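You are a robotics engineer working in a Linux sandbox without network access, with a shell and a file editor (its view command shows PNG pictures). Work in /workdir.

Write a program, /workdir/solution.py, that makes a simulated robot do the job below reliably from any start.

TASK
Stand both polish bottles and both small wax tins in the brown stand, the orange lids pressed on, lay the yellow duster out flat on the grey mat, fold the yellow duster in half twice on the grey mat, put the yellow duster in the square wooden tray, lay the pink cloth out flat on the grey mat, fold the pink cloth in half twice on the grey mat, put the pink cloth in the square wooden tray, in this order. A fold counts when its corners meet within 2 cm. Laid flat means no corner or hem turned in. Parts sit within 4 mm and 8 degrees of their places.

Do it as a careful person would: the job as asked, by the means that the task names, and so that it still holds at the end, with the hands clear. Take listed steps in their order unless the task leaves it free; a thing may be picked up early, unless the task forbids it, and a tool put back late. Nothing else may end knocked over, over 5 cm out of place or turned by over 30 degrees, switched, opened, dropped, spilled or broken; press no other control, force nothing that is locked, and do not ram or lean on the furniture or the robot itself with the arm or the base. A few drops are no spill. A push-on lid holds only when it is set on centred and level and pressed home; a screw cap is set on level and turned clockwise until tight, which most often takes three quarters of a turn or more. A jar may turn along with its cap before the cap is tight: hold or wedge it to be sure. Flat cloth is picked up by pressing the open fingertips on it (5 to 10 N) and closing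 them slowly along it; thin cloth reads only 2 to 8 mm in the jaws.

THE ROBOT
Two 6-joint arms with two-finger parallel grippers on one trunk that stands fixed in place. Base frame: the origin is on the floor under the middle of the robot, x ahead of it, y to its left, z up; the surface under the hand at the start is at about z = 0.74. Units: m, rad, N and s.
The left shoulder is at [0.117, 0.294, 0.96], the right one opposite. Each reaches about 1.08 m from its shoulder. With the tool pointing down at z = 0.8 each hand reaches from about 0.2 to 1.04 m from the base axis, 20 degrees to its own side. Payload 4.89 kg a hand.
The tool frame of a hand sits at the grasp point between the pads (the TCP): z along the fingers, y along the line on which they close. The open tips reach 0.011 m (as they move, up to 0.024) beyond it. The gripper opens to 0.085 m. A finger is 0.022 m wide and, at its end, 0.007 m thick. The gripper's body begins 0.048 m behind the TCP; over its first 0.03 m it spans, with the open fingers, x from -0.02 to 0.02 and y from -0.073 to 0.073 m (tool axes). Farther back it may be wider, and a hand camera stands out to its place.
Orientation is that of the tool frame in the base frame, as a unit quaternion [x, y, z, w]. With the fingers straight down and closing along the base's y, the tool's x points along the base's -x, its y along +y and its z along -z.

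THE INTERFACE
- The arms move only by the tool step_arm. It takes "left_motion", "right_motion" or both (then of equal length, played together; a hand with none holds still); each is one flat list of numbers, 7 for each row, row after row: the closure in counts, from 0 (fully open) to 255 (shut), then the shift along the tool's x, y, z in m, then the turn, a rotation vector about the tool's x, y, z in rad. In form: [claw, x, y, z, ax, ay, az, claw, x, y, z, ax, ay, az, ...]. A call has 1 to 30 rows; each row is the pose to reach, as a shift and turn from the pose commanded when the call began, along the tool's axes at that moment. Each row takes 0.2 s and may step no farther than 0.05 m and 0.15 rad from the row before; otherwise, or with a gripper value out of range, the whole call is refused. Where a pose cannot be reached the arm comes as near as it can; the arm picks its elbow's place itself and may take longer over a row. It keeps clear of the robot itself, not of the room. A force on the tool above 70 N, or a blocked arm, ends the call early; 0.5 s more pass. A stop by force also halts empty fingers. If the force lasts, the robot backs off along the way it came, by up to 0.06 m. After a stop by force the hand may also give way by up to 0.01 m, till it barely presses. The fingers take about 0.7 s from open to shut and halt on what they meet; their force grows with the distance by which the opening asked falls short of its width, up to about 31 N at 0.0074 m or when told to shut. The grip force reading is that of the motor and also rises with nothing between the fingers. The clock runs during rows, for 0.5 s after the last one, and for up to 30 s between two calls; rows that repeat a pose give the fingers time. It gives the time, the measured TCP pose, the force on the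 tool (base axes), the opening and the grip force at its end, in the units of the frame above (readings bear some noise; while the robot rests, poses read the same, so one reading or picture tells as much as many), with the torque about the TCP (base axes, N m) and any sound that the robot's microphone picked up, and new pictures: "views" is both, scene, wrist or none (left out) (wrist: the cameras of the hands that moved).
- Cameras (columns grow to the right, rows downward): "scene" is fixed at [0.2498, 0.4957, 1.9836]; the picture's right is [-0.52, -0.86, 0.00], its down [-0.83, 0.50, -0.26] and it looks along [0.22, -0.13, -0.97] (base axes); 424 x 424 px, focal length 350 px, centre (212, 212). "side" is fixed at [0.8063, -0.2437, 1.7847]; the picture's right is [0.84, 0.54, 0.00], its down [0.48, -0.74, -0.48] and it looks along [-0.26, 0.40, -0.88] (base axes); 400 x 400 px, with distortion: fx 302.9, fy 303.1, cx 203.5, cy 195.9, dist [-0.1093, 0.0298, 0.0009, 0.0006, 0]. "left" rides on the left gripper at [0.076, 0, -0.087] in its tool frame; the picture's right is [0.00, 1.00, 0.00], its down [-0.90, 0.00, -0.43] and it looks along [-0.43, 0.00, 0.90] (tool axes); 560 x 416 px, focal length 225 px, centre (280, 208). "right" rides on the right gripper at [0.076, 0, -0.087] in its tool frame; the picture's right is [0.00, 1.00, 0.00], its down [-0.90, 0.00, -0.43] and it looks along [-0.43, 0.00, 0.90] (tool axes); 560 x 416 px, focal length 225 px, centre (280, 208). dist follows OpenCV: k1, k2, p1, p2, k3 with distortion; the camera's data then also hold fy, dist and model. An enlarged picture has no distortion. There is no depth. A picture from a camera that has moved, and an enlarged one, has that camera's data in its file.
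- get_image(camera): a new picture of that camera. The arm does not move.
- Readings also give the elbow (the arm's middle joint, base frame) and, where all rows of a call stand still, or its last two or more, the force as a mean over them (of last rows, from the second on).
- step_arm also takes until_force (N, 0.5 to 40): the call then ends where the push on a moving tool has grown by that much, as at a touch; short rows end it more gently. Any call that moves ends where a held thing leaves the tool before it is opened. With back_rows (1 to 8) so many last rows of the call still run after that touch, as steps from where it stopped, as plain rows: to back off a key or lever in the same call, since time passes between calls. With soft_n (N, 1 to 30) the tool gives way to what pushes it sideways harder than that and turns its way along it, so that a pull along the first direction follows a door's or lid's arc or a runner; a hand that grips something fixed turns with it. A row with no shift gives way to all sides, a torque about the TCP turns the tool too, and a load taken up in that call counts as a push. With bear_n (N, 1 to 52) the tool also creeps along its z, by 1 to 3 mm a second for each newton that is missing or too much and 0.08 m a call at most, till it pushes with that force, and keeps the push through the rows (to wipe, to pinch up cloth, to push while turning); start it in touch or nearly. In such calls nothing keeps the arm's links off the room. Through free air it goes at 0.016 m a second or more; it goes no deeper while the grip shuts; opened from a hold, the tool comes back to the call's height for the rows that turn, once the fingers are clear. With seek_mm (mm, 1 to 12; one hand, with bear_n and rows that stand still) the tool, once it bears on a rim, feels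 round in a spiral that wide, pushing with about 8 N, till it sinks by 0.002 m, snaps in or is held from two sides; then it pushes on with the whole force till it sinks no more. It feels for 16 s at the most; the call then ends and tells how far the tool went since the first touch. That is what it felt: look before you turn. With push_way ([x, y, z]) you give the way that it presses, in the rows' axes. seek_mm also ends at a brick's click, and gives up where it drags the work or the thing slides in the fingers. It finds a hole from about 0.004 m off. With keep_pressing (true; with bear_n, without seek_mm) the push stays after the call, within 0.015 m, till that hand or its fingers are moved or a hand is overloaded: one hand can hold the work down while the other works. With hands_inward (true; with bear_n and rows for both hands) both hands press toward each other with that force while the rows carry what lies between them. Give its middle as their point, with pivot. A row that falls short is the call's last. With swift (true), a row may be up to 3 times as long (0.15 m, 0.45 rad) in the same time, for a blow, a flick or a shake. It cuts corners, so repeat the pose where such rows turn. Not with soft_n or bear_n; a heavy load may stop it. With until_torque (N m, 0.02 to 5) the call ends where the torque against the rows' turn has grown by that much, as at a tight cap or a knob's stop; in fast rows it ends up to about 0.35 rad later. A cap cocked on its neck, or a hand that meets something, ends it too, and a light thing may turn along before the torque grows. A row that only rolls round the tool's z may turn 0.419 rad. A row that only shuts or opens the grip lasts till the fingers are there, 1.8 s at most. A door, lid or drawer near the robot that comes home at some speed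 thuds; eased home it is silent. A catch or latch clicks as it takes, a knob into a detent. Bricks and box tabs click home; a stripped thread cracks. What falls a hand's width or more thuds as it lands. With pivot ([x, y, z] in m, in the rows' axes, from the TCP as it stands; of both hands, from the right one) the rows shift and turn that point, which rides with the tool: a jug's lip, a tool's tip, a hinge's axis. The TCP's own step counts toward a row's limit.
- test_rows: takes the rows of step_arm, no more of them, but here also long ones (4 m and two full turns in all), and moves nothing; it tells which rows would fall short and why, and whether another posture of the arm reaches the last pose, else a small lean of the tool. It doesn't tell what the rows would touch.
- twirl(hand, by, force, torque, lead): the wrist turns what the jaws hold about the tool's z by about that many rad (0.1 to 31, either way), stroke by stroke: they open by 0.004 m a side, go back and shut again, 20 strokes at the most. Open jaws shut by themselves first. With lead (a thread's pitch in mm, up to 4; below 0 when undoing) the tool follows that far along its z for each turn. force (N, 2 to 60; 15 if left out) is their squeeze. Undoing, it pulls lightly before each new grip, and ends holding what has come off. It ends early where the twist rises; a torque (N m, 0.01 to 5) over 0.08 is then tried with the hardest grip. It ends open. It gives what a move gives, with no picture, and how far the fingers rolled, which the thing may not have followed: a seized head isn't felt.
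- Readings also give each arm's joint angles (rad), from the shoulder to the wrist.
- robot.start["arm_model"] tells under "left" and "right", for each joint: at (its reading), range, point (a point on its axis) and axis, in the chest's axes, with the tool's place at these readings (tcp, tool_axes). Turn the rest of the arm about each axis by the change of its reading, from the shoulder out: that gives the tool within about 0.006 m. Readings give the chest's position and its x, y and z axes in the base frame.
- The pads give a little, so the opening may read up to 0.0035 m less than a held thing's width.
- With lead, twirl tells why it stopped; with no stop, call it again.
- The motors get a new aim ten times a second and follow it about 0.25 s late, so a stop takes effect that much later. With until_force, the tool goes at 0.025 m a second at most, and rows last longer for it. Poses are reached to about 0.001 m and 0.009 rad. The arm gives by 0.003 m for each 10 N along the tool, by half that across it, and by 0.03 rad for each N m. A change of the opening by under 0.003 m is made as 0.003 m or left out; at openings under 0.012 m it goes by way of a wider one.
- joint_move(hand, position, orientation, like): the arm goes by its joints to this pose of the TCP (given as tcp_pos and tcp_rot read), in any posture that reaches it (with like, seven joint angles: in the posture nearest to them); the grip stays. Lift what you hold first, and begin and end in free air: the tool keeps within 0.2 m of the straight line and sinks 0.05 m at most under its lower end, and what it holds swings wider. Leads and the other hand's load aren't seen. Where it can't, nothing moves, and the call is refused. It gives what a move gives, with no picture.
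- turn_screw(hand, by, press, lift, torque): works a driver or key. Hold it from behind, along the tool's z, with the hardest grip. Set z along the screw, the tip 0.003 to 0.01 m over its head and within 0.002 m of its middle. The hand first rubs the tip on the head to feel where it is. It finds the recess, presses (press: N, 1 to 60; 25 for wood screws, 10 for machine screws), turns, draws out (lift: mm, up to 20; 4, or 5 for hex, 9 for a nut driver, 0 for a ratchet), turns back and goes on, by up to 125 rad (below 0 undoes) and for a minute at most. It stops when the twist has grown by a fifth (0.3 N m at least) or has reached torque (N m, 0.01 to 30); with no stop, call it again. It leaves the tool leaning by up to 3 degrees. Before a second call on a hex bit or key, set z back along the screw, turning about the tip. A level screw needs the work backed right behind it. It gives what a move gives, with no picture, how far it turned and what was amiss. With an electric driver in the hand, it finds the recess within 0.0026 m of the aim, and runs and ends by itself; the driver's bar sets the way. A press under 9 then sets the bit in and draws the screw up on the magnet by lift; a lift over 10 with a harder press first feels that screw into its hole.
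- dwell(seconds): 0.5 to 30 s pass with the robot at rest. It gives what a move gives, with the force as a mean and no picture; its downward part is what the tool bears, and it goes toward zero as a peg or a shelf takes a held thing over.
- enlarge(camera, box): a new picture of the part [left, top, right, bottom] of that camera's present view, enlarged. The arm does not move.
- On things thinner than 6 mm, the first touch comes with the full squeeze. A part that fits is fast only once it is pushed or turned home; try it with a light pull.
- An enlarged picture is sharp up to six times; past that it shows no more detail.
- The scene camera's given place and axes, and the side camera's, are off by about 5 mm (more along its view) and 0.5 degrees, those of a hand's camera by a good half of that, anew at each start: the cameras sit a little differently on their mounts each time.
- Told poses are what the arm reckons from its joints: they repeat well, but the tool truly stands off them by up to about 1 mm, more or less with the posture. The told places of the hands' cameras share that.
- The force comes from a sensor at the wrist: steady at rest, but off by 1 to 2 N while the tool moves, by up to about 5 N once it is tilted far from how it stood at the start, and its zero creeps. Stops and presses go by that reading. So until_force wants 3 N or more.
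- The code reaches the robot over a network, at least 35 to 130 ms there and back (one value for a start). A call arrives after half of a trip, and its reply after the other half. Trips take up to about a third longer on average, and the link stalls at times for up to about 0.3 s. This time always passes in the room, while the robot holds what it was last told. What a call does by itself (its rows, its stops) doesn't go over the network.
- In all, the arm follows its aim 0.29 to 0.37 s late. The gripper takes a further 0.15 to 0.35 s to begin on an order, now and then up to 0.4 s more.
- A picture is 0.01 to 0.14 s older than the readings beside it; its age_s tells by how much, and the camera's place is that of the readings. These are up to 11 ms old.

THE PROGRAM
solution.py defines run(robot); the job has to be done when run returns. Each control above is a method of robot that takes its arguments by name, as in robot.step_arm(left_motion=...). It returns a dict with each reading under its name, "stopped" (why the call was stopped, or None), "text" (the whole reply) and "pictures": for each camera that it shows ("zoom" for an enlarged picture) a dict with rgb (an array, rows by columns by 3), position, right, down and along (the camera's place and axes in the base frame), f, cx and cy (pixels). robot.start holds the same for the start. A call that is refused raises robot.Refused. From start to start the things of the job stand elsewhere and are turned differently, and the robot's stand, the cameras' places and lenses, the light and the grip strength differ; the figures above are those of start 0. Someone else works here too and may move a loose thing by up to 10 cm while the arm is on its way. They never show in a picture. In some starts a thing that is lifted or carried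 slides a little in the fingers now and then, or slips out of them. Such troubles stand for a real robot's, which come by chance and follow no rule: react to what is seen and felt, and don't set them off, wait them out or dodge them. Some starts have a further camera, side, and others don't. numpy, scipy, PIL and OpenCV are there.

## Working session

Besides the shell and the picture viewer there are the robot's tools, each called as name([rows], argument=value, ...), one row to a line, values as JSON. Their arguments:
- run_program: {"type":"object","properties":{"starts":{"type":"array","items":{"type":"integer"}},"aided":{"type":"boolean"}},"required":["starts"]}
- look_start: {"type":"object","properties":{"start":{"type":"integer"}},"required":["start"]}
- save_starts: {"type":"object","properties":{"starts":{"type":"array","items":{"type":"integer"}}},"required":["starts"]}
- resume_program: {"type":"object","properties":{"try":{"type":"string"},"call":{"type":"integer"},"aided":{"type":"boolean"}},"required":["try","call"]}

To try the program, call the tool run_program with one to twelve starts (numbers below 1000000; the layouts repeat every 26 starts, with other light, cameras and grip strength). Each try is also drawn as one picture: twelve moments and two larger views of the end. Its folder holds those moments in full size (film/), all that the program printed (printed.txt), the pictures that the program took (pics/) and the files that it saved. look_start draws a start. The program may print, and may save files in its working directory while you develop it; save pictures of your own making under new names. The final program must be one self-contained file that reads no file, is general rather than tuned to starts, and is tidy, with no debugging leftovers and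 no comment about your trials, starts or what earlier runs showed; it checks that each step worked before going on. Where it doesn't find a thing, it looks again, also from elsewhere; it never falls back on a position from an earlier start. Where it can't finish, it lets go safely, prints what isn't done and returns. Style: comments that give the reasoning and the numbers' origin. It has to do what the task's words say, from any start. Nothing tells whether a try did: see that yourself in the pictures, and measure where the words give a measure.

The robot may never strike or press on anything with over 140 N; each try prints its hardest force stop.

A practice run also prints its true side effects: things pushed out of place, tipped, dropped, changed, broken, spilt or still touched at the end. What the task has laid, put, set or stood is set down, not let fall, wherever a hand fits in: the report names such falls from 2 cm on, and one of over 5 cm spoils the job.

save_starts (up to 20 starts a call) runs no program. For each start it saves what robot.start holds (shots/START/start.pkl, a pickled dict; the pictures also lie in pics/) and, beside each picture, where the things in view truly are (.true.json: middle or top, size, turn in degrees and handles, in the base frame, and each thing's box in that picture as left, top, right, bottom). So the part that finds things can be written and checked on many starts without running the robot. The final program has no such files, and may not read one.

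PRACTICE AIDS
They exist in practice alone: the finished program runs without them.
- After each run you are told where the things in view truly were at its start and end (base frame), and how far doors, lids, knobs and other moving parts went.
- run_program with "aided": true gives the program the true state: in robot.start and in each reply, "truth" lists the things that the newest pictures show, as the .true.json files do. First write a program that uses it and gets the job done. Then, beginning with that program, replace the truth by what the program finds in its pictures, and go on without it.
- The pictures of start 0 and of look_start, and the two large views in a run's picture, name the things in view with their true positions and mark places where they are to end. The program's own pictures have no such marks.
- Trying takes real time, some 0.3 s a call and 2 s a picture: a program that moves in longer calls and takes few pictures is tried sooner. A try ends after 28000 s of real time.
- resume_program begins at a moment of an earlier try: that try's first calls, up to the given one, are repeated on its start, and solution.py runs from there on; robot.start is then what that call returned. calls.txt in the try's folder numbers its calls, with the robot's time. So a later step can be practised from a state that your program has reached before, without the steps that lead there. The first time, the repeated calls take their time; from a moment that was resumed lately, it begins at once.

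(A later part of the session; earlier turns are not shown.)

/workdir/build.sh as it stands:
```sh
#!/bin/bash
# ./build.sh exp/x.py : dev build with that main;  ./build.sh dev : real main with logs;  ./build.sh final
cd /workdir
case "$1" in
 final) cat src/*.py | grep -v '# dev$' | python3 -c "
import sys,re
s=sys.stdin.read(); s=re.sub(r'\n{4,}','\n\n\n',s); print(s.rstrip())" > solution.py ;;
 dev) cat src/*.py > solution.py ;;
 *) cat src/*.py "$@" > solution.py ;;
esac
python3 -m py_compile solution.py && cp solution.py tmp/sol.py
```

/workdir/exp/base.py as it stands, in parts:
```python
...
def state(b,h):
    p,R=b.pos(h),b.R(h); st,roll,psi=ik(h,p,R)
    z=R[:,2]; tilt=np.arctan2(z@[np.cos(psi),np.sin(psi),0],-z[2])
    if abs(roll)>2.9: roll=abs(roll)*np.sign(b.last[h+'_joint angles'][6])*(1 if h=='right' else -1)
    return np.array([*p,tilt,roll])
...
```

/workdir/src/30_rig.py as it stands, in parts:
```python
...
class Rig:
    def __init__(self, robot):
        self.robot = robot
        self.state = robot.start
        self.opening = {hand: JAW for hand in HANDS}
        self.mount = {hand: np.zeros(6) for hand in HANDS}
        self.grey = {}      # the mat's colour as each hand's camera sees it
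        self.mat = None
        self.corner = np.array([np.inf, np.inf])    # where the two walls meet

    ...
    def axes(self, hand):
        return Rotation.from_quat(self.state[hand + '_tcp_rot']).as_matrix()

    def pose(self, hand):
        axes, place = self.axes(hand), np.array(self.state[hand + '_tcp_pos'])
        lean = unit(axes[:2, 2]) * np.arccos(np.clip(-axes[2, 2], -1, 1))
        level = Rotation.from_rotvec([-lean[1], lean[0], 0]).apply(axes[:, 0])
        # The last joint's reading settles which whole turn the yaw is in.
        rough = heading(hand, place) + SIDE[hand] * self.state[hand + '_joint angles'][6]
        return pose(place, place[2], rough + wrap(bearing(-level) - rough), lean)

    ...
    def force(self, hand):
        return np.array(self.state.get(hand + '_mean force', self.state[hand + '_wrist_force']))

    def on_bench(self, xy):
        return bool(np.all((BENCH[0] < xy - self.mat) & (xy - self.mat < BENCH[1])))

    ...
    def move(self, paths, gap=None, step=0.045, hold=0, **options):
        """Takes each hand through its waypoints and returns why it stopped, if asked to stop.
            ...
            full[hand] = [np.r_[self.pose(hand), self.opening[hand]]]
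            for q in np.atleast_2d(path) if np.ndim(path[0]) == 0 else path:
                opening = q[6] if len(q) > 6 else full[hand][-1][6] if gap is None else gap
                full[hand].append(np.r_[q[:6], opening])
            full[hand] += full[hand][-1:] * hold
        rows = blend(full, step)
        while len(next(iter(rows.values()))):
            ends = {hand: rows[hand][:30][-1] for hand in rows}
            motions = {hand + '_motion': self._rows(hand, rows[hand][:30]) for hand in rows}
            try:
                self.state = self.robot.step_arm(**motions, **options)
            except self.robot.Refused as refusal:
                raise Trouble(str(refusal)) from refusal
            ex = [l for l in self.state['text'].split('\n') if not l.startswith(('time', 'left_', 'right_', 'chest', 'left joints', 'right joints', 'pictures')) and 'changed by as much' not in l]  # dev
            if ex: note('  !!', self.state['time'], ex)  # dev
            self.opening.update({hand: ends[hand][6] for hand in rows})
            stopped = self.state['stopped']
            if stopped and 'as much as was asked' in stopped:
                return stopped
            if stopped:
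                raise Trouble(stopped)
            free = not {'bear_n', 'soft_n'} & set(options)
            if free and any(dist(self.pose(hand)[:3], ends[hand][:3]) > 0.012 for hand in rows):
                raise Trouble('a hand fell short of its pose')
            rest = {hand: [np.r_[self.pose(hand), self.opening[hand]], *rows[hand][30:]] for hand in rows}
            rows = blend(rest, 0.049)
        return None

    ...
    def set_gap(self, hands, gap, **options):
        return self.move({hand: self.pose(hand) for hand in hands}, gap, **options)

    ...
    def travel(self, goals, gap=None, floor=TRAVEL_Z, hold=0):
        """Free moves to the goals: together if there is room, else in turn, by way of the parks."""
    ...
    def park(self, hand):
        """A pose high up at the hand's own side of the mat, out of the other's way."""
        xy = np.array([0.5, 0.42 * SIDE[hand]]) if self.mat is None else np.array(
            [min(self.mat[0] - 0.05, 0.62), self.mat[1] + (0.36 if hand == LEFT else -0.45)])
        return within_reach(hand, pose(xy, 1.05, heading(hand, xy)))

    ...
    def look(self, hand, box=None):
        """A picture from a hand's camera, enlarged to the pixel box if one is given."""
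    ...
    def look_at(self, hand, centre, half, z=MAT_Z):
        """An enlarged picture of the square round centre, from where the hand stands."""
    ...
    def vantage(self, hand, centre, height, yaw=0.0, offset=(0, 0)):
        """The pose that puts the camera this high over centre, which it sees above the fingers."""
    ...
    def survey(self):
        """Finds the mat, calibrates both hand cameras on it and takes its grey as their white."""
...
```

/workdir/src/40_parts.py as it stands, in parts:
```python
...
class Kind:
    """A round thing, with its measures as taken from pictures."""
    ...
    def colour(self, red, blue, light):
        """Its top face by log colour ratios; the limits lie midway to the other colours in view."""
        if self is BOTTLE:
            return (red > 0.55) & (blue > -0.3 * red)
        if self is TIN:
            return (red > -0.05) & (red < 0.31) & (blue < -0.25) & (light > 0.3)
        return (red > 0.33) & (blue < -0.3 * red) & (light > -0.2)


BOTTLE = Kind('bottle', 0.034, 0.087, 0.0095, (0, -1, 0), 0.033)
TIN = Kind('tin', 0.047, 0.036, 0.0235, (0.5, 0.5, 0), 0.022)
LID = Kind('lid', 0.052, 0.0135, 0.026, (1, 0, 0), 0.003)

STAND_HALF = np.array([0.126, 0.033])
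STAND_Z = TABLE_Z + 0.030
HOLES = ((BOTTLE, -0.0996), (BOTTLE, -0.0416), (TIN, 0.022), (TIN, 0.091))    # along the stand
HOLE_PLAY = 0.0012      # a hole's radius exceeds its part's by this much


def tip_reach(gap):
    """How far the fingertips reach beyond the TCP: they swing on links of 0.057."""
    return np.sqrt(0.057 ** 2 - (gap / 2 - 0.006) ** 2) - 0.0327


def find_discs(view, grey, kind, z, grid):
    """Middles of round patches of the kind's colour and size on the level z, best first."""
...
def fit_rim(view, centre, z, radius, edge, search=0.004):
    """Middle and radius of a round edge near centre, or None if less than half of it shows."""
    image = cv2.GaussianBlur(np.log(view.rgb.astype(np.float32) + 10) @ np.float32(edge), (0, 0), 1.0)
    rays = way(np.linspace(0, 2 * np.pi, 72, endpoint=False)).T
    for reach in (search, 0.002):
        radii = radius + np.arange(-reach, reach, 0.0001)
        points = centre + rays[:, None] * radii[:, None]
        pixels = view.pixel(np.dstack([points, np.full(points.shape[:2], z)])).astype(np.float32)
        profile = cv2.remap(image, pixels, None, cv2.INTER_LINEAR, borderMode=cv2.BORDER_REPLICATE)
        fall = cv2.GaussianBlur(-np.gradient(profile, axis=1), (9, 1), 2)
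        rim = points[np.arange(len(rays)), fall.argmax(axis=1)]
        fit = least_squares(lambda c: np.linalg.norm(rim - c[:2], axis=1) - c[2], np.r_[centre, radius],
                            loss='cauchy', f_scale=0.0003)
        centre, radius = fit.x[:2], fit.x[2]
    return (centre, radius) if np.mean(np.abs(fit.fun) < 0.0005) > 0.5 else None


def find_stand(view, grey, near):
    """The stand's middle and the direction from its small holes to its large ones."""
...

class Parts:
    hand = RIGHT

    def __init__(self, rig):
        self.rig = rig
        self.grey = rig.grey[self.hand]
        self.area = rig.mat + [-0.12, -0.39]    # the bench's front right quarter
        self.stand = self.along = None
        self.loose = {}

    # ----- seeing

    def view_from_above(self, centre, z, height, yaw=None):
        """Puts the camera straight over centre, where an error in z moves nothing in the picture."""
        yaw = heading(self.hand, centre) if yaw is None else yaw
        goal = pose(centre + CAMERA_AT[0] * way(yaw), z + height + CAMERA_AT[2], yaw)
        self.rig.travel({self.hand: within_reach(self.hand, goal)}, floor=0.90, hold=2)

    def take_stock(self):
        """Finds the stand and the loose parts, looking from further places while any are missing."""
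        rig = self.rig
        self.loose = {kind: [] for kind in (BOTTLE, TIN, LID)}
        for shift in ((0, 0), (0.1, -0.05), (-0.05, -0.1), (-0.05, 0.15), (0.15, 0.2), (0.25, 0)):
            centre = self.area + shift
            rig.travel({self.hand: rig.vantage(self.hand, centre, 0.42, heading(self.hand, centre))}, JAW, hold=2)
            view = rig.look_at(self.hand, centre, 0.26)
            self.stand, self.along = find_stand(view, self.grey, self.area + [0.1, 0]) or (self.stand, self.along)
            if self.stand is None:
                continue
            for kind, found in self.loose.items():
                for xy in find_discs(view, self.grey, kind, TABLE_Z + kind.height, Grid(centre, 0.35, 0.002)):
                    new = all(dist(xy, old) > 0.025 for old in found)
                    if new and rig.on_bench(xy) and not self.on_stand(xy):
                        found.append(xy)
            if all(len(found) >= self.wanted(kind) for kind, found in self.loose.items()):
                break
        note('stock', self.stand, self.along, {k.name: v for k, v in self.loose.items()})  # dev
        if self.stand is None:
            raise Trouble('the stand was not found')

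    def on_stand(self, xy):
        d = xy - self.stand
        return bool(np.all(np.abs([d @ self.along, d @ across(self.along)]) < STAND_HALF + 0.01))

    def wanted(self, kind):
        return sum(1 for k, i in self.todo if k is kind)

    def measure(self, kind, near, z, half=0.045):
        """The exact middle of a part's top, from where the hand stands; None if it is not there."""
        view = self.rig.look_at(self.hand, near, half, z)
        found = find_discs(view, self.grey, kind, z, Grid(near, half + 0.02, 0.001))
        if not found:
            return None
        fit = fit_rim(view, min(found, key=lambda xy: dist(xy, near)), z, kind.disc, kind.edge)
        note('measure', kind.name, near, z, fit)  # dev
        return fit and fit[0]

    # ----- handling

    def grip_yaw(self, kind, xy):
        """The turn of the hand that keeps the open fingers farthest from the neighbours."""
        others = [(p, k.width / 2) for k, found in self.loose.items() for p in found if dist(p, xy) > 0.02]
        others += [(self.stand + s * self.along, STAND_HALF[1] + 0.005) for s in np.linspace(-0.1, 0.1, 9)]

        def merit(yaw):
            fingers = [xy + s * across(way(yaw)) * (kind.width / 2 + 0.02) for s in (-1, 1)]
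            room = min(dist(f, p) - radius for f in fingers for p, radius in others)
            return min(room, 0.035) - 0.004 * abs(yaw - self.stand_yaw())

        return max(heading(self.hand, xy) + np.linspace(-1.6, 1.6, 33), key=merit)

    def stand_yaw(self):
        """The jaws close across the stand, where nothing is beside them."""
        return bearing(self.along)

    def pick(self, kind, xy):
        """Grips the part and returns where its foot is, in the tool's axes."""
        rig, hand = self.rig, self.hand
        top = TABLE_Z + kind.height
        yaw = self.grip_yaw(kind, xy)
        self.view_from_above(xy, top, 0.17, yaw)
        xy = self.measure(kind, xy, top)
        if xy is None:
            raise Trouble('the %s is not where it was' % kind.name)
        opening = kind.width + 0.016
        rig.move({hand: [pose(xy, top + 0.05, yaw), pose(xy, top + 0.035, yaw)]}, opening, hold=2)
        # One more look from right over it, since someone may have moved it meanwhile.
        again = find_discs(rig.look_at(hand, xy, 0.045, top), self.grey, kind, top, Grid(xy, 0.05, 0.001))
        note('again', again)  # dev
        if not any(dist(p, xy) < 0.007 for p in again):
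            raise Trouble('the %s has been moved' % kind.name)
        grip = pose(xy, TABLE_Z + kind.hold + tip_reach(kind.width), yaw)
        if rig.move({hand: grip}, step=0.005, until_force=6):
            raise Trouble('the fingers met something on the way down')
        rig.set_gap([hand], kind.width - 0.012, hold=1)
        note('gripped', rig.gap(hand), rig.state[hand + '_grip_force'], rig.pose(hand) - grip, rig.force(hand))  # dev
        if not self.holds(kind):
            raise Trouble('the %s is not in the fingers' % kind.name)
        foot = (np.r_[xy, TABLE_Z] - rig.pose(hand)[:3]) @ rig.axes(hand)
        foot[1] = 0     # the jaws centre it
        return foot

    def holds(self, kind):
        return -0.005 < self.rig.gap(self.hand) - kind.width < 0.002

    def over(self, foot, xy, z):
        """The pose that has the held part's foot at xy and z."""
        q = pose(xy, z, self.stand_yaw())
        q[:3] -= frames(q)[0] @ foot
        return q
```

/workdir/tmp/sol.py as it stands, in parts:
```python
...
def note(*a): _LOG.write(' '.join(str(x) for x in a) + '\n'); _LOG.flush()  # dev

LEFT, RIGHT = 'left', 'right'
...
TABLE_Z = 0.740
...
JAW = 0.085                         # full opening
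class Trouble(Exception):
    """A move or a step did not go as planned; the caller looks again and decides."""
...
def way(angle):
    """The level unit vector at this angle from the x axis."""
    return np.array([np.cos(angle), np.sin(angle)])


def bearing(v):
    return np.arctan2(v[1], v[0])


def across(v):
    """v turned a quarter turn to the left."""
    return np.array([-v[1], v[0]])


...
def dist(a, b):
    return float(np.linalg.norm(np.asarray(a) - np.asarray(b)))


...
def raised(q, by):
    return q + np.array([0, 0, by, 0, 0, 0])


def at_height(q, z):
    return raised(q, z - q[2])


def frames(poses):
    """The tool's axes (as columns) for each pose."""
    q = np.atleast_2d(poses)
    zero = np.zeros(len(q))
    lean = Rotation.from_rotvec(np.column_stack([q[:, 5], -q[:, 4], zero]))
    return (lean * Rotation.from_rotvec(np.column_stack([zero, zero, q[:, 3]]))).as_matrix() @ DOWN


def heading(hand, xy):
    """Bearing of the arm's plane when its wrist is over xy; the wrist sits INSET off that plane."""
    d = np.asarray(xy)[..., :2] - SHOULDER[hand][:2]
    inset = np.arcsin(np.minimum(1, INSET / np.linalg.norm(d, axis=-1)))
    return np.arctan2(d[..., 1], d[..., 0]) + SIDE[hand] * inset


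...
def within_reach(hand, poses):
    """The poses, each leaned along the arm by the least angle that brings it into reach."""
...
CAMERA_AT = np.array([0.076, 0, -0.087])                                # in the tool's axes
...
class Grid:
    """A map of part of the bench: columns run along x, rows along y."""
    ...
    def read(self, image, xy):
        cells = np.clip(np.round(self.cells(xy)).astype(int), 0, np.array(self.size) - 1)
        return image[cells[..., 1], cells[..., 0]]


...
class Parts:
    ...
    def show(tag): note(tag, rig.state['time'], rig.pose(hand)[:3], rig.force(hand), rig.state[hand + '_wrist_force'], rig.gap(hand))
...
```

```bash
cd /workdir
python3 - <<'EOF'
p='src/30_rig.py'; s=open(p).read()
s=s.replace("""            free = not {'bear_n', 'soft_n'} & set(options)
            if free and any(dist(self.pose(hand)[:3], ends[hand][:3]) > 0.012 for hand in rows):
                raise Trouble('a hand fell short of its pose')
""","""            # A press leaves the hand's aim up to 2 cm under its place, so the next lift ends low.
            limit = 0.03 if self.pressed else 0.012
            self.pressed = 'bear_n' in options or (self.pressed and shift < 0.01)
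            if not self.pressed and any(dist(self.pose(hand)[:3], ends[hand][:3]) > limit for hand in rows):
                raise Trouble('a hand fell short of its pose')
""")
s=s.replace("""            motions = {hand + '_motion'""","""            shift = max(dist(self.pose(hand)[:3], ends[hand][:3]) for hand in rows)
            motions = {hand + '_motion'""")
s=s.replace("""            self.opening.update({hand: ends[hand][6] for hand in rows})
""","""            self.opening.update({hand: ends[hand][6] for hand in rows})
            self.snaps += 'heard: snap' in self.state['text']
""")
s=s.replace("""        self.mat = None
        self.corner""","""        self.pressed = False
        self.snaps = 0
        self.mat = None
        self.corner""")
open(p,'w').write(s)

p='src/40_parts.py'; s=open(p).read()
s=s.replace("(blue < -0.25) & (light > 0.3)","(blue < -0.3) & (light > -0.2)").replace("(light > -0.2)\n\n\nBOTTLE","(light > -0.5)\n\n\nBOTTLE")
s=s.replace("HOLE_PLAY = 0.0012      # a hole's radius exceeds its part's by this much\n","""HOLE_PLAY = 0.001       # a hole's radius exceeds its part's by this much
# The height of a part's foot once it is in place, as felt on setting it down.
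SEAT = {BOTTLE: TABLE_Z + 0.014, TIN: TABLE_Z + 0.014, LID: TABLE_Z + 0.040}
JOBS = [(kind, hole) for hole, (kind, _) in enumerate(HOLES)] + [(LID, 2), (LID, 3)]
""")
s=s[:s.index('class Parts:')]+'''class Parts:
    hand = RIGHT

    def __init__(self, rig):
        self.rig = rig
        self.grey = rig.grey[self.hand]
        self.area = rig.mat + [-0.16, -0.39]    # the bench's front right quarter
        self.stand, self.along = self.area + [0.14, 0], None
        self.filled = [None] * len(HOLES)       # what shows on top in each hole
        self.fast = set()                       # holes whose lid has been pressed home
        self.loose = {}

    def run(self):
        """Works through the jobs, each time doing the first that the pictures show to be open."""
        for _ in range(24):
            try:
                self.check_stand()
                job = next((job for job in JOBS if not self.done(*job)), None)
                note('job', self.rig.state['time'], job and (job[0].name, job[1]), [k and k.name for k in self.filled])  # dev
                if job is None:
                    return
                kind, hole = job
                if self.filled[hole] is LID:
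                    self.press_lid(hole)
                else:
                    self.fetch(kind, hole)
            except Trouble as trouble:
                note('TROUBLE', trouble)  # dev
                last = trouble
                self.let_go()
        raise Trouble('the stand is not filled')

    def done(self, kind, hole):
        if kind is LID:
            return self.filled[hole] is LID and hole in self.fast
        return self.filled[hole] is not None

    # ----- seeing

    def hole(self, index):
        return self.stand + HOLES[index][1] * self.along

    def on_stand(self, xy):
        d = xy - self.stand
        return bool(np.all(np.abs([d @ self.along, d @ across(self.along)]) < STAND_HALF + 0.01))

    def check_stand(self):
        """Finds the stand from straight above and sees what stands in each of its holes."""
        rig, centre = self.rig, self.stand
        for shift in ((0, 0), (0, 0), (-0.1, 0), (0.1, 0), (0, 0.15), (0, 0)):
            centre = self.stand + shift
            rig.travel({self.hand: rig.vantage(self.hand, centre, 0.40, np.pi / 2)}, JAW, hold=2)
            view = rig.look_at(self.hand, centre, 0.17, STAND_Z)
            self.stand, self.along = find_stand(view, self.grey, centre) or (self.stand, None)
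            if self.along is not None and dist(self.stand, centre) < 0.025:
                break
        else:
            raise Trouble('the stand was not found')
        for index, (part, _) in enumerate(HOLES):
            self.filled[index] = None
            for kind in (part, LID) if part is TIN else (part,):
                tops = find_discs(view, self.grey, kind, SEAT[kind] + kind.height, Grid(self.hole(index), 0.05, 0.001))
                note('  hole', index, kind.name, [xy - self.hole(index) for xy in tops])  # dev
                if any(dist(xy, self.hole(index)) < 0.007 for xy in tops):
                    self.filled[index] = kind
        self.fast &= {index for index, kind in enumerate(self.filled) if kind is LID}

    def find_loose(self, wanted):
        """Maps the loose parts, from further places till one of the wanted kind shows."""
        rig = self.rig
        self.loose = {kind: [] for kind in SEAT}
        for shift in ((0, 0), (-0.06, -0.12), (-0.05, 0.15), (0.12, -0.1), (0.15, 0.25), (0.3, 0), (0, 0.4)):
            centre = self.area + shift
            rig.travel({self.hand: rig.vantage(self.hand, centre, 0.42, heading(self.hand, centre))}, hold=2)
            view = rig.look_at(self.hand, centre, 0.26)
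            for kind, found in self.loose.items():
                for xy in find_discs(view, self.grey, kind, TABLE_Z + kind.height, Grid(centre, 0.3, 0.002)):
                    new = all(dist(xy, old) > 0.025 for old in found)
                    if new and rig.on_bench(xy) and not self.on_stand(xy):
                        found.append(xy)
            note('loose', {k.name: v for k, v in self.loose.items()})  # dev
            if self.loose[wanted]:
                return max(self.loose[wanted], key=lambda xy: self.grip_turn(wanted, xy)[0])
        raise Trouble('no %s was found' % wanted.name)

    def over_head(self, centre, z, height, yaw):
        """The pose with the camera straight over centre, where an error in z shifts nothing."""
        return within_reach(self.hand, pose(centre + CAMERA_AT[0] * way(yaw), z + height + CAMERA_AT[2], yaw))

    def spot(self, kind, near, z):
        """The middle of a part's top by its colour, from where the hand stands."""
        view = self.rig.look_at(self.hand, near, 0.045, z)
        found = find_discs(view, self.grey, kind, z, Grid(near, 0.06, 0.001))
        if not found:
            raise Trouble('the %s is not where it was' % kind.name)
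        return view, min(found, key=lambda xy: dist(xy, near))

    def measure(self, kind, near, z):
        """The same by its rim, to a fraction of a millimetre."""
        view, xy = self.spot(kind, near, z)
        return fit_rim(view, xy, z, kind.disc, kind.edge)

    def obstacles(self):
        """(place, radius, top) of all that stands in this part of the bench."""
        things = [(xy, kind.width / 2, TABLE_Z + kind.height) for kind, found in self.loose.items() for xy in found]
        things += [(self.stand + s * self.along, STAND_HALF[1] + 0.005, STAND_Z) for s in np.linspace(-0.1, 0.1, 9)]
        return things + [(self.hole(index), kind.width / 2, SEAT[kind] + kind.height)
                         for index, kind in enumerate(self.filled) if kind]

    # ----- handling

    def grip_turn(self, kind, xy):
        """(merit, yaw) for the turn of the hand that keeps the fingers clearest of the neighbours."""
        grip_z = TABLE_Z + kind.hold + tip_reach(kind.width)
        others = [thing for thing in self.obstacles() if dist(thing[0], xy) > 0.02]

        def merit(yaw):
            # Fingertips, knuckles and camera: offset ahead, offset aside, half width, underside.
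            parts = [(0, s * (kind.width / 2 + 0.012), 0.011, -0.03) for s in (-1, 1)]
            parts += [(0, s * 0.058, 0.018, 0.01) for s in (-1, 1)] + [(-0.08, 0, 0.035, 0.06)]
            room = min(dist(xy + ahead * way(yaw) + aside * across(way(yaw)), place) - radius - half
                       for ahead, aside, half, under in parts
                       for place, radius, top in others if top > grip_z + under or under < 0)
            return min(room, 0.02) - 0.002 * abs(yaw - np.pi / 2)

        return max((merit(yaw), yaw) for yaw in heading(self.hand, xy) + np.linspace(-1.8, 1.8, 37))

    def pick(self, kind, xy):
        """Grips the part and returns its place, and that of its foot in the tool's axes."""
        rig, hand = self.rig, self.hand
        top = TABLE_Z + kind.height
        yaw = self.grip_turn(kind, xy)[1]
        rig.travel({hand: self.over_head(xy, top, 0.24 - kind.height * 0.8, yaw)}, floor=0.89, hold=2)
        xy = self.measure(kind, xy, top)
        rig.move({hand: [at_height(pose(xy, 0, yaw), rig.pose(hand)[2]), pose(xy, top + 0.035, yaw)]},
                 kind.width + 0.016, hold=2)
        # One more look just before the fingers go down, since someone may have moved it meanwhile.
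        if dist(self.spot(kind, xy, top)[1], xy) > 0.007:
            raise Trouble('the %s has been moved' % kind.name)
        if rig.move({hand: pose(xy, TABLE_Z + kind.hold + tip_reach(kind.width), yaw)}, step=0.005, until_force=6):
            raise Trouble('the fingers met something on the way down')
        rig.set_gap([hand], kind.width - 0.012, hold=1)
        self.check_grip(kind)
        foot = (np.r_[xy, TABLE_Z] - rig.pose(hand)[:3]) @ rig.axes(hand)
        return xy, foot * [1, 0, 1]     # the jaws have centred it

    def check_grip(self, kind):
        if not -0.005 < self.rig.gap(self.hand) - kind.width < 0.002:
            raise Trouble('the %s is not in the fingers' % kind.name)

    def carry(self, kind, goal):
        """Takes the held part to the goal, no higher than needed to clear what is on the way."""
        here = self.rig.pose(self.hand)
        line = np.linspace(here[:2], goal[:2], 20)
        tops = [top for place, radius, top in self.obstacles()
                if np.linalg.norm(line - place, axis=1).min() < radius + 0.08]
        floor = max(tops + [STAND_Z]) + 0.015 + kind.hold + tip_reach(kind.width)
        self.rig.travel({self.hand: goal}, floor=floor, hold=2)
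        self.check_grip(kind)

    def fetch(self, kind, hole):
        rig, hand = self.rig, self.hand
        origin, foot = self.pick(kind, self.find_loose(kind))
        self.loose[kind] = [xy for xy in self.loose[kind] if dist(xy, origin) > 0.02]
        self.dbg(kind, foot, 'picked')  # dev
        yaw = bearing(self.along)   # the jaws close across the stand, where nothing is beside them

        def holding(xy, z):
            q = pose(xy, z, yaw)
            return q - np.r_[frames(q)[0] @ foot, 0, 0, 0]

        try:
            rim = SEAT[TIN] + TIN.height if kind is LID else STAND_Z
            self.carry(kind, self.over_head(self.hole(hole), rim, 0.11 + foot[2], yaw))
            if kind is LID:
                xy = self.measure(TIN, self.hole(hole), rim)
            else:
                xy = fit_rim(rig.look_at(hand, self.hole(hole), 0.04, rim), self.hole(hole), rim,
                             kind.width / 2 + HOLE_PLAY, (-0.33, -0.33, -0.33), 0.006)
            rig.move({hand: [at_height(holding(xy, rim), rig.pose(hand)[2]), holding(xy, rim + 0.012)]})
            self.dbg(kind, foot, 'over')  # dev
            self.seat(kind, holding(xy, SEAT[kind]))
        except Trouble:
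            self.check_grip(kind)
            self.carry(kind, holding(origin, TABLE_Z + 0.025))
            rig.move({hand: holding(origin, TABLE_Z - 0.01)}, step=0.003, until_force=4)
            raise
        self.let_go()

    def seat(self, kind, home):
        """Lowers the held part till it is home, feeling round if it lands on the rim."""
        rig, hand = self.rig, self.hand
        rig.move({hand: raised(home, -0.004)}, step=0.002, until_force=4)
        self.check_grip(kind)
        note('  touch', rig.pose(hand)[2] - home[2])  # dev
        if kind is LID:
            # A lid goes on with about 10 N; the fingers would slide on it at twice that.
            rig.move({hand: rig.pose(hand)}, hold=8, bear_n=12)
            note('  pressed', rig.pose(hand)[2] - home[2])  # dev
        if rig.pose(hand)[2] > home[2] + 0.005:
            rig.move({hand: rig.pose(hand)}, hold=4, bear_n=12 if kind is LID else 8, seek_mm=5)
            note('  sought', rig.pose(hand)[:3] - home[:3])  # dev
        if rig.pose(hand)[2] > home[2] + 0.005:
            rig.move({hand: raised(rig.pose(hand), 0.04)})
            raise Trouble('the %s did not go in' % kind.name)

    def press_lid(self, hole):
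        """Presses a lid home with both fingertips and checks by feel that it lies low enough."""
        rig, hand = self.rig, self.hand
        top, yaw, gap = SEAT[LID] + LID.height, bearing(self.along), 0.025
        rig.travel({hand: self.over_head(self.hole(hole), top, 0.18, yaw)}, gap, floor=0.88, hold=2)
        home = pose(self.measure(LID, self.hole(hole), top), top + tip_reach(gap), yaw)
        rig.move({hand: [at_height(home, rig.pose(hand)[2]), raised(home, 0.015)]})
        if rig.move({hand: raised(home, -0.006)}, step=0.002, until_force=4):
            rig.move({hand: rig.pose(hand)}, hold=10, bear_n=32)    # push fits take 30 N at most
            note('  lid', rig.pose(hand)[2] - home[2], rig.force(hand), rig.snaps)  # dev
            if abs(rig.pose(hand)[2] - home[2]) < 0.003:
                self.fast.add(hole)
        rig.move({hand: raised(home, 0.06)})

    def let_go(self):
        """Opens just enough to be clear of what is between the fingers and leaves straight up."""
        rig, hand = self.rig, self.hand
        if rig.pose(hand)[2] < 0.88:
            rig.set_gap([hand], min(JAW, max(rig.gap(hand) + 0.014, rig.opening[hand])))
            rig.move({hand: at_height(rig.pose(hand), 0.89)})

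    def dbg(self, kind, foot, tag):  # dev
        rig = self.rig  # dev
        rig.look(self.hand, [190, 170, 370, 416])  # dev
        for t in rig.truth or []:  # dev
            if 'centre' in t and 'size' in t and abs(t['size'][2] - kind.height) < 0.002:  # dev
                d = (np.array(t['centre']) - rig.pose(self.hand)[:3]) @ rig.axes(self.hand) - foot + [0, 0, kind.height / 2]  # dev
                if np.linalg.norm(d) < 0.04: note('  inhand', tag, d * 1000, t['tilt'], rig.gap(self.hand))  # dev
'''
s=s.replace('''    """Middle and radius of a round edge near centre, or None if less than half of it shows."""''','''    """The middle of a round edge near centre, half of which at least has to show."""''')
s=s.replace("""    return (centre, radius) if np.mean(np.abs(fit.fun) < 0.0005) > 0.5 else None
""","""    if np.mean(np.abs(fit.fun) < 0.0005) < 0.5:
        raise Trouble('a rim could not be made out')
    return centre
""")
s=s.replace("                last = trouble\n","")
s=s.replace("LID = Kind('lid', 0.052, 0.0135, 0.026,","LID = Kind('lid', 0.051, 0.0135, 0.0253,").replace("TIN = Kind('tin', 0.047, 0.036, 0.0235,","TIN = Kind('tin', 0.047, 0.036, 0.0232,")
open(p,'w').write(s)
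EOF
cat > exp/s2.py <<'EOF'


def run(robot):
    rig = Rig(robot)
    rig.survey()
    rig.travel({LEFT: rig.park(LEFT)})
    Parts(rig).run()
    note('end', rig.state['time'], time.time() - _T0)
EOF
./build.sh exp/s2.py
```

```text
(no output)
```

run_program(starts=[100,101,102,103,104,105,106,107], aided=true)

```text
start 100: the program crashed; ended at 260 s after 179 calls; force stops 0; side effects: none; picture: runs/012_start100/film.png
truly, at the start (base frame, m): small wax tin middle [0.549, -0.046, 0.758], turned -96.0 degrees; polish bottle middle [0.463, -0.022, 0.783], turned -21.0 degrees; small wax tin middle [0.55, 0.115, 0.758], turned -72.0 degrees; polish bottle middle [0.555, 0.024, 0.783], turned 70.0 degrees; orange tin lid middle [0.418, 0.174, 0.747], turned 130.0 degrees; orange tin lid middle [0.46, 0.072, 0.747], turned 43.0 degrees; yellow duster middle [0.529, 0.923, 0.762], its own corners [[0.479, 0.818, 0.742], [0.55, 0.887, 0.741], [0.522, 1.02, 0.749], [0.538, 0.876, 0.756]], 16% lying open; grey mat top [0.655, 0.455, 0.742], turned -90.0 degrees; cloth tray top [0.831, 0.046, 0.747], turned -96.0 degrees; pink cloth middle [0.776, 0.85, 0.761], its own corners [[0.798, 0.932, 0.741], [0.776, 0.861, 0.741], [0.705, 0.823, 0.781], [0.727, 0.914, 0.745]], 26% lying open; brown polish stand middle [0.64, 0.044, 0.755], turned -90.0 degrees; square wooden tray middle [0.831, 0.046, 0.757], turned -96.0 degrees
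truly, at the end (base frame, m): small wax tin middle [0.549, -0.046, 0.758], turned -96.0 degrees; polish bottle middle [0.42, -0.001, 0.757], turned 70.0 degrees; small wax tin middle [0.55, 0.115, 0.758], turned -72.0 degrees; polish bottle middle [0.555, 0.024, 0.783], turned 70.0 degrees; orange tin lid middle [0.418, 0.174, 0.747], turned 130.0 degrees; orange tin lid middle [0.46, 0.072, 0.747], turned 43.0 degrees; yellow duster middle [0.529, 0.923, 0.762], its own corners [[0.479, 0.818, 0.742], [0.55, 0.887, 0.741], [0.522, 1.02, 0.749], [0.538, 0.876, 0.756]], 16% lying open; grey mat top [0.655, 0.455, 0.742], turned -90.0 degrees; cloth tray top [0.831, 0.046, 0.747], turned -96.0 degrees; pink cloth middle [0.776, 0.85, 0.761], its own corners [[0.798, 0.932, 0.741], [0.776, 0.861, 0.741], [0.705, 0.823, 0.781], [0.727, 0.914, 0.745]], 26% lying open; brown polish stand middle [0.64, 0.044, 0.755], turned -90.0 degrees
Traceback (most recent call last):
  File "solution.py", line 917, in run
    Parts(rig).run()
    ~~~~~~~~~~~~~~^^
  File "solution.py", line 707, in run
    raise Trouble('the stand is not filled')
<run_path>.Trouble: the stand is not filled

start 101: the program ran to its end; ended at 258 s after 169 calls; force stops 0; side effects: none; picture: runs/012_start101/film.png
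truly, at the start (base frame, m): small wax tin middle [0.543, -0.519, 0.758], turned -15.0 degrees; polish bottle middle [0.432, -0.474, 0.783], turned -84.0 degrees; small wax tin middle [0.519, -0.347, 0.758], turned 102.0 degrees; polish bottle middle [0.611, -0.454, 0.783], turned 12.0 degrees; orange tin lid middle [0.436, -0.389, 0.747], turned -170.0 degrees; orange tin lid middle [0.481, -0.258, 0.747], turned -164.0 degrees; yellow duster middle [0.558, 0.522, 0.758], its own corners [[0.612, 0.409, 0.748], [0.603, 0.505, 0.741], [0.487, 0.594, 0.763], [0.57, 0.444, 0.753]], 18% lying open; grey mat top [0.705, 0.055, 0.742], turned -90.0 degrees; cloth tray top [0.9, -0.344, 0.747], turned -91.0 degrees; pink cloth middle [0.799, 0.434, 0.761], its own corners [[0.854, 0.52, 0.741], [0.811, 0.45, 0.741], [0.776, 0.403, 0.782], [0.764, 0.533, 0.742]], 28% lying open; brown polish stand middle [0.69, -0.356, 0.755], turned -90.0 degrees; square wooden tray middle [0.9, -0.344, 0.757], turned -91.0 degrees
truly, at the end (base frame, m): small wax tin middle [0.692, -0.265, 0.772], turned -6.0 degrees; polish bottle middle [0.69, -0.455, 0.797], turned -68.0 degrees; small wax tin middle [0.692, -0.333, 0.772], turned 101.0 degrees; polish bottle middle [0.69, -0.398, 0.797], turned 74.0 degrees; orange tin lid middle [0.692, -0.265, 0.786], turned -169.0 degrees; orange tin lid middle [0.692, -0.333, 0.787], turned -164.0 degrees; yellow duster middle [0.558, 0.522, 0.758], its own corners [[0.612, 0.409, 0.748], [0.603, 0.505, 0.741], [0.487, 0.594, 0.763], [0.57, 0.444, 0.753]], 18% lying open; grey mat top [0.705, 0.055, 0.742], turned -90.0 degrees; cloth tray top [0.9, -0.344, 0.747], turned -91.0 degrees; pink cloth middle [0.799, 0.434, 0.761], its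 own corners [[0.854, 0.52, 0.741], [0.811, 0.45, 0.741], [0.776, 0.403, 0.782], [0.764, 0.533, 0.742]], 28% lying open; brown polish stand middle [0.69, -0.356, 0.755], turned -90.0 degrees; square wooden tray middle [0.9, -0.344, 0.757], turned -91.0 degrees

start 102: the program ran to its end; ended at 234 s after 161 calls; force stops 0; side effects: none; picture: runs/012_start102/film.png
truly, at the start (base frame, m): small wax tin middle [0.348, 0.085, 0.758], turned 158.0 degrees; polish bottle middle [0.402, -0.048, 0.783], turned 177.0 degrees; small wax tin middle [0.436, 0.036, 0.758], turned -64.0 degrees; polish bottle middle [0.414, 0.156, 0.783], turned 95.0 degrees; orange tin lid middle [0.299, 0.162, 0.747], turned 172.0 degrees; orange tin lid middle [0.314, -0.066, 0.747], turned 169.0 degrees; yellow duster middle [0.351, 0.909, 0.765], its own corners [[0.378, 0.797, 0.747], [0.392, 0.888, 0.741], [0.316, 0.994, 0.759], [0.331, 0.837, 0.778]], 17% lying open; grey mat top [0.555, 0.455, 0.742], turned -90.0 degrees; cloth tray top [0.742, 0.053, 0.747], turned -87.0 degrees; pink cloth middle [0.662, 0.854, 0.76], its own corners [[0.705, 0.941, 0.741], [0.667, 0.864, 0.741], [0.592, 0.817, 0.769], [0.627, 0.903, 0.741]], 29% lying open; brown polish stand middle [0.54, 0.044, 0.755], turned -90.0 degrees; square wooden tray middle [0.742, 0.053, 0.757], turned -87.0 degrees; orange t-shirt middle [0.505, -0.294, 0.752], its own corners (two of the hem, then the upper outer ends) [[0.311, -0.291, 0.745], [0.307, -0.304, 0.765], [0.459, -0.376, 0.759], [0.454, -0.214, 0.759]], the middle of its top edge [0.615, -0.308, 0.759], 37% lying open
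truly, at the end (base frame, m): small wax tin middle [0.541, 0.135, 0.772], turned 160.0 degrees; polish bottle middle [0.541, -0.055, 0.797], turned 177.0 degrees; small wax tin middle [0.541, 0.067, 0.772], turned -63.0 degrees; polish bottle middle [0.54, 0.002, 0.797], turned 97.0 degrees; orange tin lid middle [0.541, 0.067, 0.786], turned 171.0 degrees; orange tin lid middle [0.541, 0.135, 0.787], turned 171.0 degrees; yellow duster middle [0.351, 0.909, 0.765], its own corners [[0.378, 0.797, 0.747], [0.392, 0.888, 0.741], [0.316, 0.994, 0.759], [0.331, 0.837, 0.778]], 17% lying open; grey mat top [0.555, 0.455, 0.742], turned -90.0 degrees; cloth tray top [0.742, 0.053, 0.747], turned -87.0 degrees; pink cloth middle [0.662, 0.854, 0.76], its own corners [[0.705, 0.941, 0.741], [0.667, 0.864, 0.741], [0.592, 0.817, 0.769], [0.627, 0.903, 0.741]], 29% lying open; brown polish stand middle [0.54, 0.044, 0.755], turned -90.0 degrees; square wooden tray middle [0.742, 0.053, 0.757], turned -87.0 degrees

start 103: the program ran to its end; ended at 229 s after 161 calls; force stops 0; side effects: none; picture: runs/012_start103/film.png
truly, at the start (base frame, m): small wax tin middle [0.407, -0.03, 0.758], turned 117.0 degrees; polish bottle middle [0.274, 0.14, 0.783], turned -175.0 degrees; small wax tin middle [0.46, 0.05, 0.758], turned -85.0 degrees; polish bottle middle [0.328, 0.042, 0.783], turned -156.0 degrees; orange tin lid middle [0.375, 0.14, 0.747], turned 134.0 degrees; orange tin lid middle [0.419, 0.218, 0.747], turned -179.0 degrees; yellow duster middle [0.43, 0.943, 0.76], its own corners [[0.436, 0.82, 0.746], [0.467, 0.914, 0.741], [0.379, 1.034, 0.767], [0.447, 0.871, 0.761]], 18% lying open; grey mat top [0.555, 0.505, 0.742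], turned -90.0 degrees; cloth tray top [0.743, 0.077, 0.747], turned -88.0 degrees; pink cloth middle [0.628, 0.926, 0.762], its own corners [[0.648, 1.025, 0.741], [0.622, 0.954, 0.741], [0.56, 0.892, 0.771], [0.623, 1.007, 0.743]], 25% lying open; brown polish stand middle [0.54, 0.094, 0.755], turned -90.0 degrees; square wooden tray middle [0.743, 0.077, 0.757], turned -88.0 degrees; orange t-shirt middle [0.505, -0.244, 0.752], its own corners (two of the hem, then the upper outer ends) [[0.311, -0.241, 0.745], [0.307, -0.254, 0.765], [0.459, -0.326, 0.759], [0.454, -0.164, 0.759]], the middle of its top edge [0.615, -0.258, 0.759], 37% lying open
truly, at the end (base frame, m): small wax tin middle [0.541, 0.116, 0.772], turned 116.0 degrees; polish bottle middle [0.541, -0.005, 0.797], turned -175.0 degrees; small wax tin middle [0.541, 0.185, 0.772], turned -10.0 degrees; polish bottle middle [0.541, 0.052, 0.797], turned -157.0 degrees; orange tin lid middle [0.541, 0.185, 0.786], turned 135.0 degrees; orange tin lid middle [0.541, 0.116, 0.786], turned -179.0 degrees; yellow duster middle [0.43, 0.943, 0.76], its own corners [[0.436, 0.82, 0.746], [0.467, 0.914, 0.741], [0.379, 1.034, 0.767], [0.447, 0.871, 0.761]], 18% lying open; grey mat top [0.555, 0.505, 0.742], turned -90.0 degrees; cloth tray top [0.743, 0.077, 0.747], turned -88.0 degrees; pink cloth middle [0.628, 0.926, 0.762], its own corners [[0.648, 1.025, 0.741], [0.622, 0.954, 0.741], [0.56, 0.892, 0.771], [0.623, 1.007, 0.743]], 25% lying open; brown polish stand middle [0.541, 0.095, 0.755], turned -90.0 degrees; square wooden tray middle [0.743, 0.077, 0.757], turned -88.0 degrees

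start 104: the program ran to its end; ended at 240 s after 169 calls; force stops 0; side effects: none; picture: runs/012_start104/film.png
truly, at the start (base frame, m): small wax tin middle [0.389, 0.098, 0.758], turned -119.0 degrees; polish bottle middle [0.403, 0.021, 0.783], turned -70.0 degrees; small wax tin middle [0.46, -0.109, 0.758], turned 14.0 degrees; polish bottle middle [0.405, -0.044, 0.783], turned 100.0 degrees; orange tin lid middle [0.504, -0.019, 0.747], turned 24.0 degrees; orange tin lid middle [0.488, 0.121, 0.747], turned 47.0 degrees; yellow duster middle [0.484, 0.774, 0.757], its own corners [[0.518, 0.658, 0.745], [0.52, 0.746, 0.741], [0.417, 0.857, 0.769], [0.556, 0.741, 0.741]], 23% lying open; grey mat top [0.605, 0.405, 0.742], turned -90.0 degrees; cloth tray top [0.791, -0.003, 0.747], turned -91.0 degrees; pink cloth middle [0.738, 0.828, 0.761], its own corners [[0.746, 0.925, 0.741], [0.729, 0.854, 0.741], [0.681, 0.793, 0.783], [0.725, 0.887, 0.741]], 23% lying open; brown polish stand middle [0.59, -0.006, 0.755], turned -90.0 degrees
truly, at the end (base frame, m): small wax tin middle [0.591, 0.017, 0.772], turned -120.0 degrees; polish bottle middle [0.591, -0.105, 0.797], turned -69.0 degrees; small wax tin middle [0.59, 0.086, 0.772], turned 12.0 degrees; polish bottle middle [0.591, -0.047, 0.797], turned 101.0 degrees; orange tin lid middle [0.59, 0.086, 0.786], turned 85.0 degrees; orange tin lid middle [0.592, 0.017, 0.787], turned 39.0 degrees; yellow duster middle [0.484, 0.774, 0.757], its own corners [[0.518, 0.658, 0.745], [0.52, 0.746, 0.741], [0.417, 0.857, 0.769], [0.556, 0.741, 0.741]], 23% lying open; grey mat top [0.605, 0.405, 0.742], turned -90.0 degrees; cloth tray top [0.791, -0.003, 0.747], turned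 -91.0 degrees; pink cloth middle [0.738, 0.828, 0.761], its own corners [[0.746, 0.925, 0.741], [0.729, 0.854, 0.741], [0.681, 0.793, 0.783], [0.725, 0.887, 0.741]], 23% lying open; brown polish stand middle [0.591, -0.005, 0.755], turned -90.0 degrees; square wooden tray middle [0.791, -0.003, 0.757], turned -91.0 degrees

start 105: the program crashed; ended at 311 s after 201 calls; force stops 0; side effects: none; picture: runs/012_start105/film.png
truly, at the start (base frame, m): small wax tin middle [0.49, -0.154, 0.758], turned -113.0 degrees; polish bottle middle [0.591, -0.221, 0.783], turned 154.0 degrees; small wax tin middle [0.479, -0.073, 0.758], turned -165.0 degrees; polish bottle middle [0.575, -0.33, 0.783], turned -5.0 degrees; orange tin lid middle [0.567, -0.112, 0.747], turned -169.0 degrees; orange tin lid middle [0.643, -0.133, 0.747], turned -80.0 degrees; yellow duster middle [0.53, 0.687, 0.758], its own corners [[0.509, 0.57, 0.741], [0.57, 0.651, 0.741], [0.497, 0.799, 0.749], [0.544, 0.599, 0.75]], 20% lying open; grey mat top [0.755, 0.205, 0.742], turned -90.0 degrees; cloth tray top [0.936, -0.217, 0.747], turned -91.0 degrees; pink cloth middle [0.805, 0.578, 0.761], its own corners [[0.833, 0.679, 0.741], [0.806, 0.602, 0.741], [0.798, 0.529, 0.781], [0.788, 0.659, 0.742]], 24% lying open; brown polish stand middle [0.74, -0.206, 0.755], turned -90.0 degrees
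truly, at the end (base frame, m): small wax tin middle [0.49, -0.154, 0.758], turned -113.0 degrees; polish bottle middle [0.545, -0.248, 0.757], turned -179.0 degrees; small wax tin middle [0.479, -0.073, 0.758], turned -165.0 degrees; polish bottle middle [0.74, -0.306, 0.797], turned -7.0 degrees; orange tin lid middle [0.567, -0.112, 0.747], turned -169.0 degrees; orange tin lid middle [0.643, -0.133, 0.747], turned -80.0 degrees; yellow duster middle [0.53, 0.687, 0.758], its own corners [[0.509, 0.57, 0.741], [0.57, 0.651, 0.741], [0.497, 0.799, 0.749], [0.544, 0.599, 0.75]], 20% lying open; grey mat top [0.755, 0.205, 0.742], turned -90.0 degrees; cloth tray top [0.936, -0.217, 0.747], turned -91.0 degrees; pink cloth middle [0.805, 0.578, 0.761], its own corners [[0.833, 0.679, 0.741], [0.806, 0.602, 0.741], [0.798, 0.529, 0.781], [0.788, 0.659, 0.742]], 24% lying open; brown polish stand middle [0.74, -0.206, 0.755], turned -90.0 degrees; orange t-shirt middle [0.705, -0.544, 0.752], its own corners (two of the hem, then the upper outer ends) [[0.511, -0.541, 0.745], [0.507, -0.554, 0.765], [0.659, -0.626, 0.759], [0.654, -0.464, 0.759]], the middle of its top edge [0.815, -0.558, 0.759], 37% lying open; square wooden tray middle [0.936, -0.217, 0.757], turned -91.0 degrees
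Traceback (most recent call last):
  File "solution.py", line 917, in run
    Parts(rig).run()
    ~~~~~~~~~~~~~~^^
  File "solution.py", line 707, in run
    raise Trouble('the stand is not filled')
<run_path>.Trouble: the stand is not filled

start 106: the program ran to its end; ended at 236 s after 161 calls; force stops 0; side effects: none; picture: runs/012_start106/film.png
truly, at the start (base frame, m): small wax tin middle [0.302, -0.018, 0.758], turned -65.0 degrees; polish bottle middle [0.431, 0.201, 0.783], turned 89.0 degrees; small wax tin middle [0.421, -0.043, 0.758], turned 47.0 degrees; polish bottle middle [0.447, 0.033, 0.783], turned 118.0 degrees; orange tin lid middle [0.355, 0.215, 0.747], turned -59.0 degrees; orange tin lid middle [0.371, 0.124, 0.747], turned 146.0 degrees; yellow duster middle [0.408, 0.911, 0.761], its own corners [[0.447, 0.8, 0.747], [0.44, 0.892, 0.741], [0.396, 1.058, 0.753], [0.431, 0.835, 0.768]], 24% lying open; grey mat top [0.555, 0.505, 0.742], turned -90.0 degrees; cloth tray top [0.736, 0.096, 0.747], turned -96.0 degrees; pink cloth middle [0.63, 0.925, 0.757], its own corners [[0.614, 1.04, 0.741], [0.61, 0.925, 0.741], [0.638, 0.772, 0.741], [0.559, 0.98, 0.746]], 32% lying open; brown polish stand middle [0.54, 0.094, 0.755], turned -90.0 degrees; square wooden tray middle [0.736, 0.096, 0.757], turned -96.0 degrees
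truly, at the end (base frame, m): small wax tin middle [0.54, 0.185, 0.772], turned -63.0 degrees; polish bottle middle [0.54, -0.006, 0.797], turned 62.0 degrees; small wax tin middle [0.54, 0.116, 0.772], turned 49.0 degrees; polish bottle middle [0.54, 0.053, 0.797], turned 96.0 degrees; orange tin lid middle [0.54, 0.116, 0.786], turned -57.0 degrees; orange tin lid middle [0.54, 0.185, 0.786], turned 147.0 degrees; yellow duster middle [0.408, 0.911, 0.761], its own corners [[0.447, 0.8, 0.747], [0.44, 0.892, 0.741], [0.396, 1.058, 0.753], [0.431, 0.835, 0.768]], 24% lying open; grey mat top [0.555, 0.505, 0.742], turned -90.0 degrees; cloth tray top [0.736, 0.096, 0.747], turned -96.0 degrees; pink cloth middle [0.63, 0.925, 0.757], its own corners [[0.614, 1.04, 0.741], [0.61, 0.925, 0.741], [0.638, 0.772, 0.741], [0.559, 0.98, 0.746]], 32% lying open; brown polish stand middle [0.54, 0.094, 0.755], turned -90.0 degrees; square wooden tray middle [0.736, 0.096, 0.757], turned -96.0 degrees

start 107: the program crashed; ended at 601 s after 417 calls; force stops 0; side effects: none; picture: runs/012_start107/film.png
truly, at the start (base frame, m): small wax tin middle [0.399, -0.076, 0.758], turned 14.0 degrees; polish bottle middle [0.44, -0.148, 0.783], turned -51.0 degrees; small wax tin middle [0.496, -0.044, 0.758], turned -74.0 degrees; polish bottle middle [0.378, 0.015, 0.783], turned -159.0 degrees; orange tin lid middle [0.344, -0.177, 0.747], turned -64.0 degrees; orange tin lid middle [0.494, 0.054, 0.747], turned -16.0 degrees; yellow duster middle [0.465, 0.808, 0.759], its own corners [[0.449, 0.692, 0.742], [0.496, 0.772, 0.741], [0.451, 0.917, 0.759], [0.423, 0.727, 0.76]], 19% lying open; grey mat top [0.605, 0.355, 0.742], turned -90.0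 degrees; cloth tray top [0.776, -0.075, 0.747], turned -86.0 degrees; pink cloth middle [0.734, 0.73, 0.763], its own corners [[0.707, 0.823, 0.741], [0.712, 0.777, 0.741], [0.723, 0.674, 0.783], [0.68, 0.757, 0.741]], 24% lying open; brown polish stand middle [0.59, -0.056, 0.755], turned -90.0 degrees; square wooden tray middle [0.776, -0.075, 0.757], turned -86.0 degrees
truly, at the end (base frame, m): small wax tin middle [0.591, -0.034, 0.772], turned 12.0 degrees; polish bottle middle [0.59, -0.098, 0.797], turned -48.0 degrees; small wax tin middle [0.594, 0.11, 0.765], turned -1.0 degrees; polish bottle middle [0.59, -0.156, 0.797], turned -160.0 degrees; orange tin lid middle [0.344, -0.177, 0.747], turned -64.0 degrees; orange tin lid middle [0.494, 0.054, 0.747], turned -16.0 degrees; yellow duster middle [0.465, 0.808, 0.759], its own corners [[0.449, 0.692, 0.742], [0.496, 0.772, 0.741], [0.451, 0.917, 0.759], [0.423, 0.727, 0.76]], 19% lying open; grey mat top [0.605, 0.355, 0.742], turned -90.0 degrees; cloth tray top [0.776, -0.075, 0.747], turned -86.0 degrees; pink cloth middle [0.734, 0.73, 0.763], its own corners [[0.707, 0.823, 0.741], [0.712, 0.777, 0.741], [0.723, 0.674, 0.783], [0.68, 0.757, 0.741]], 24% lying open
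Traceback (most recent call last):
  File "solution.py", line 917, in run
    Parts(rig).run()
    ~~~~~~~~~~~~~~^^
  File "solution.py", line 707, in run
    raise Trouble('the stand is not filled')
<run_path>.Trouble: the stand is not filled
```

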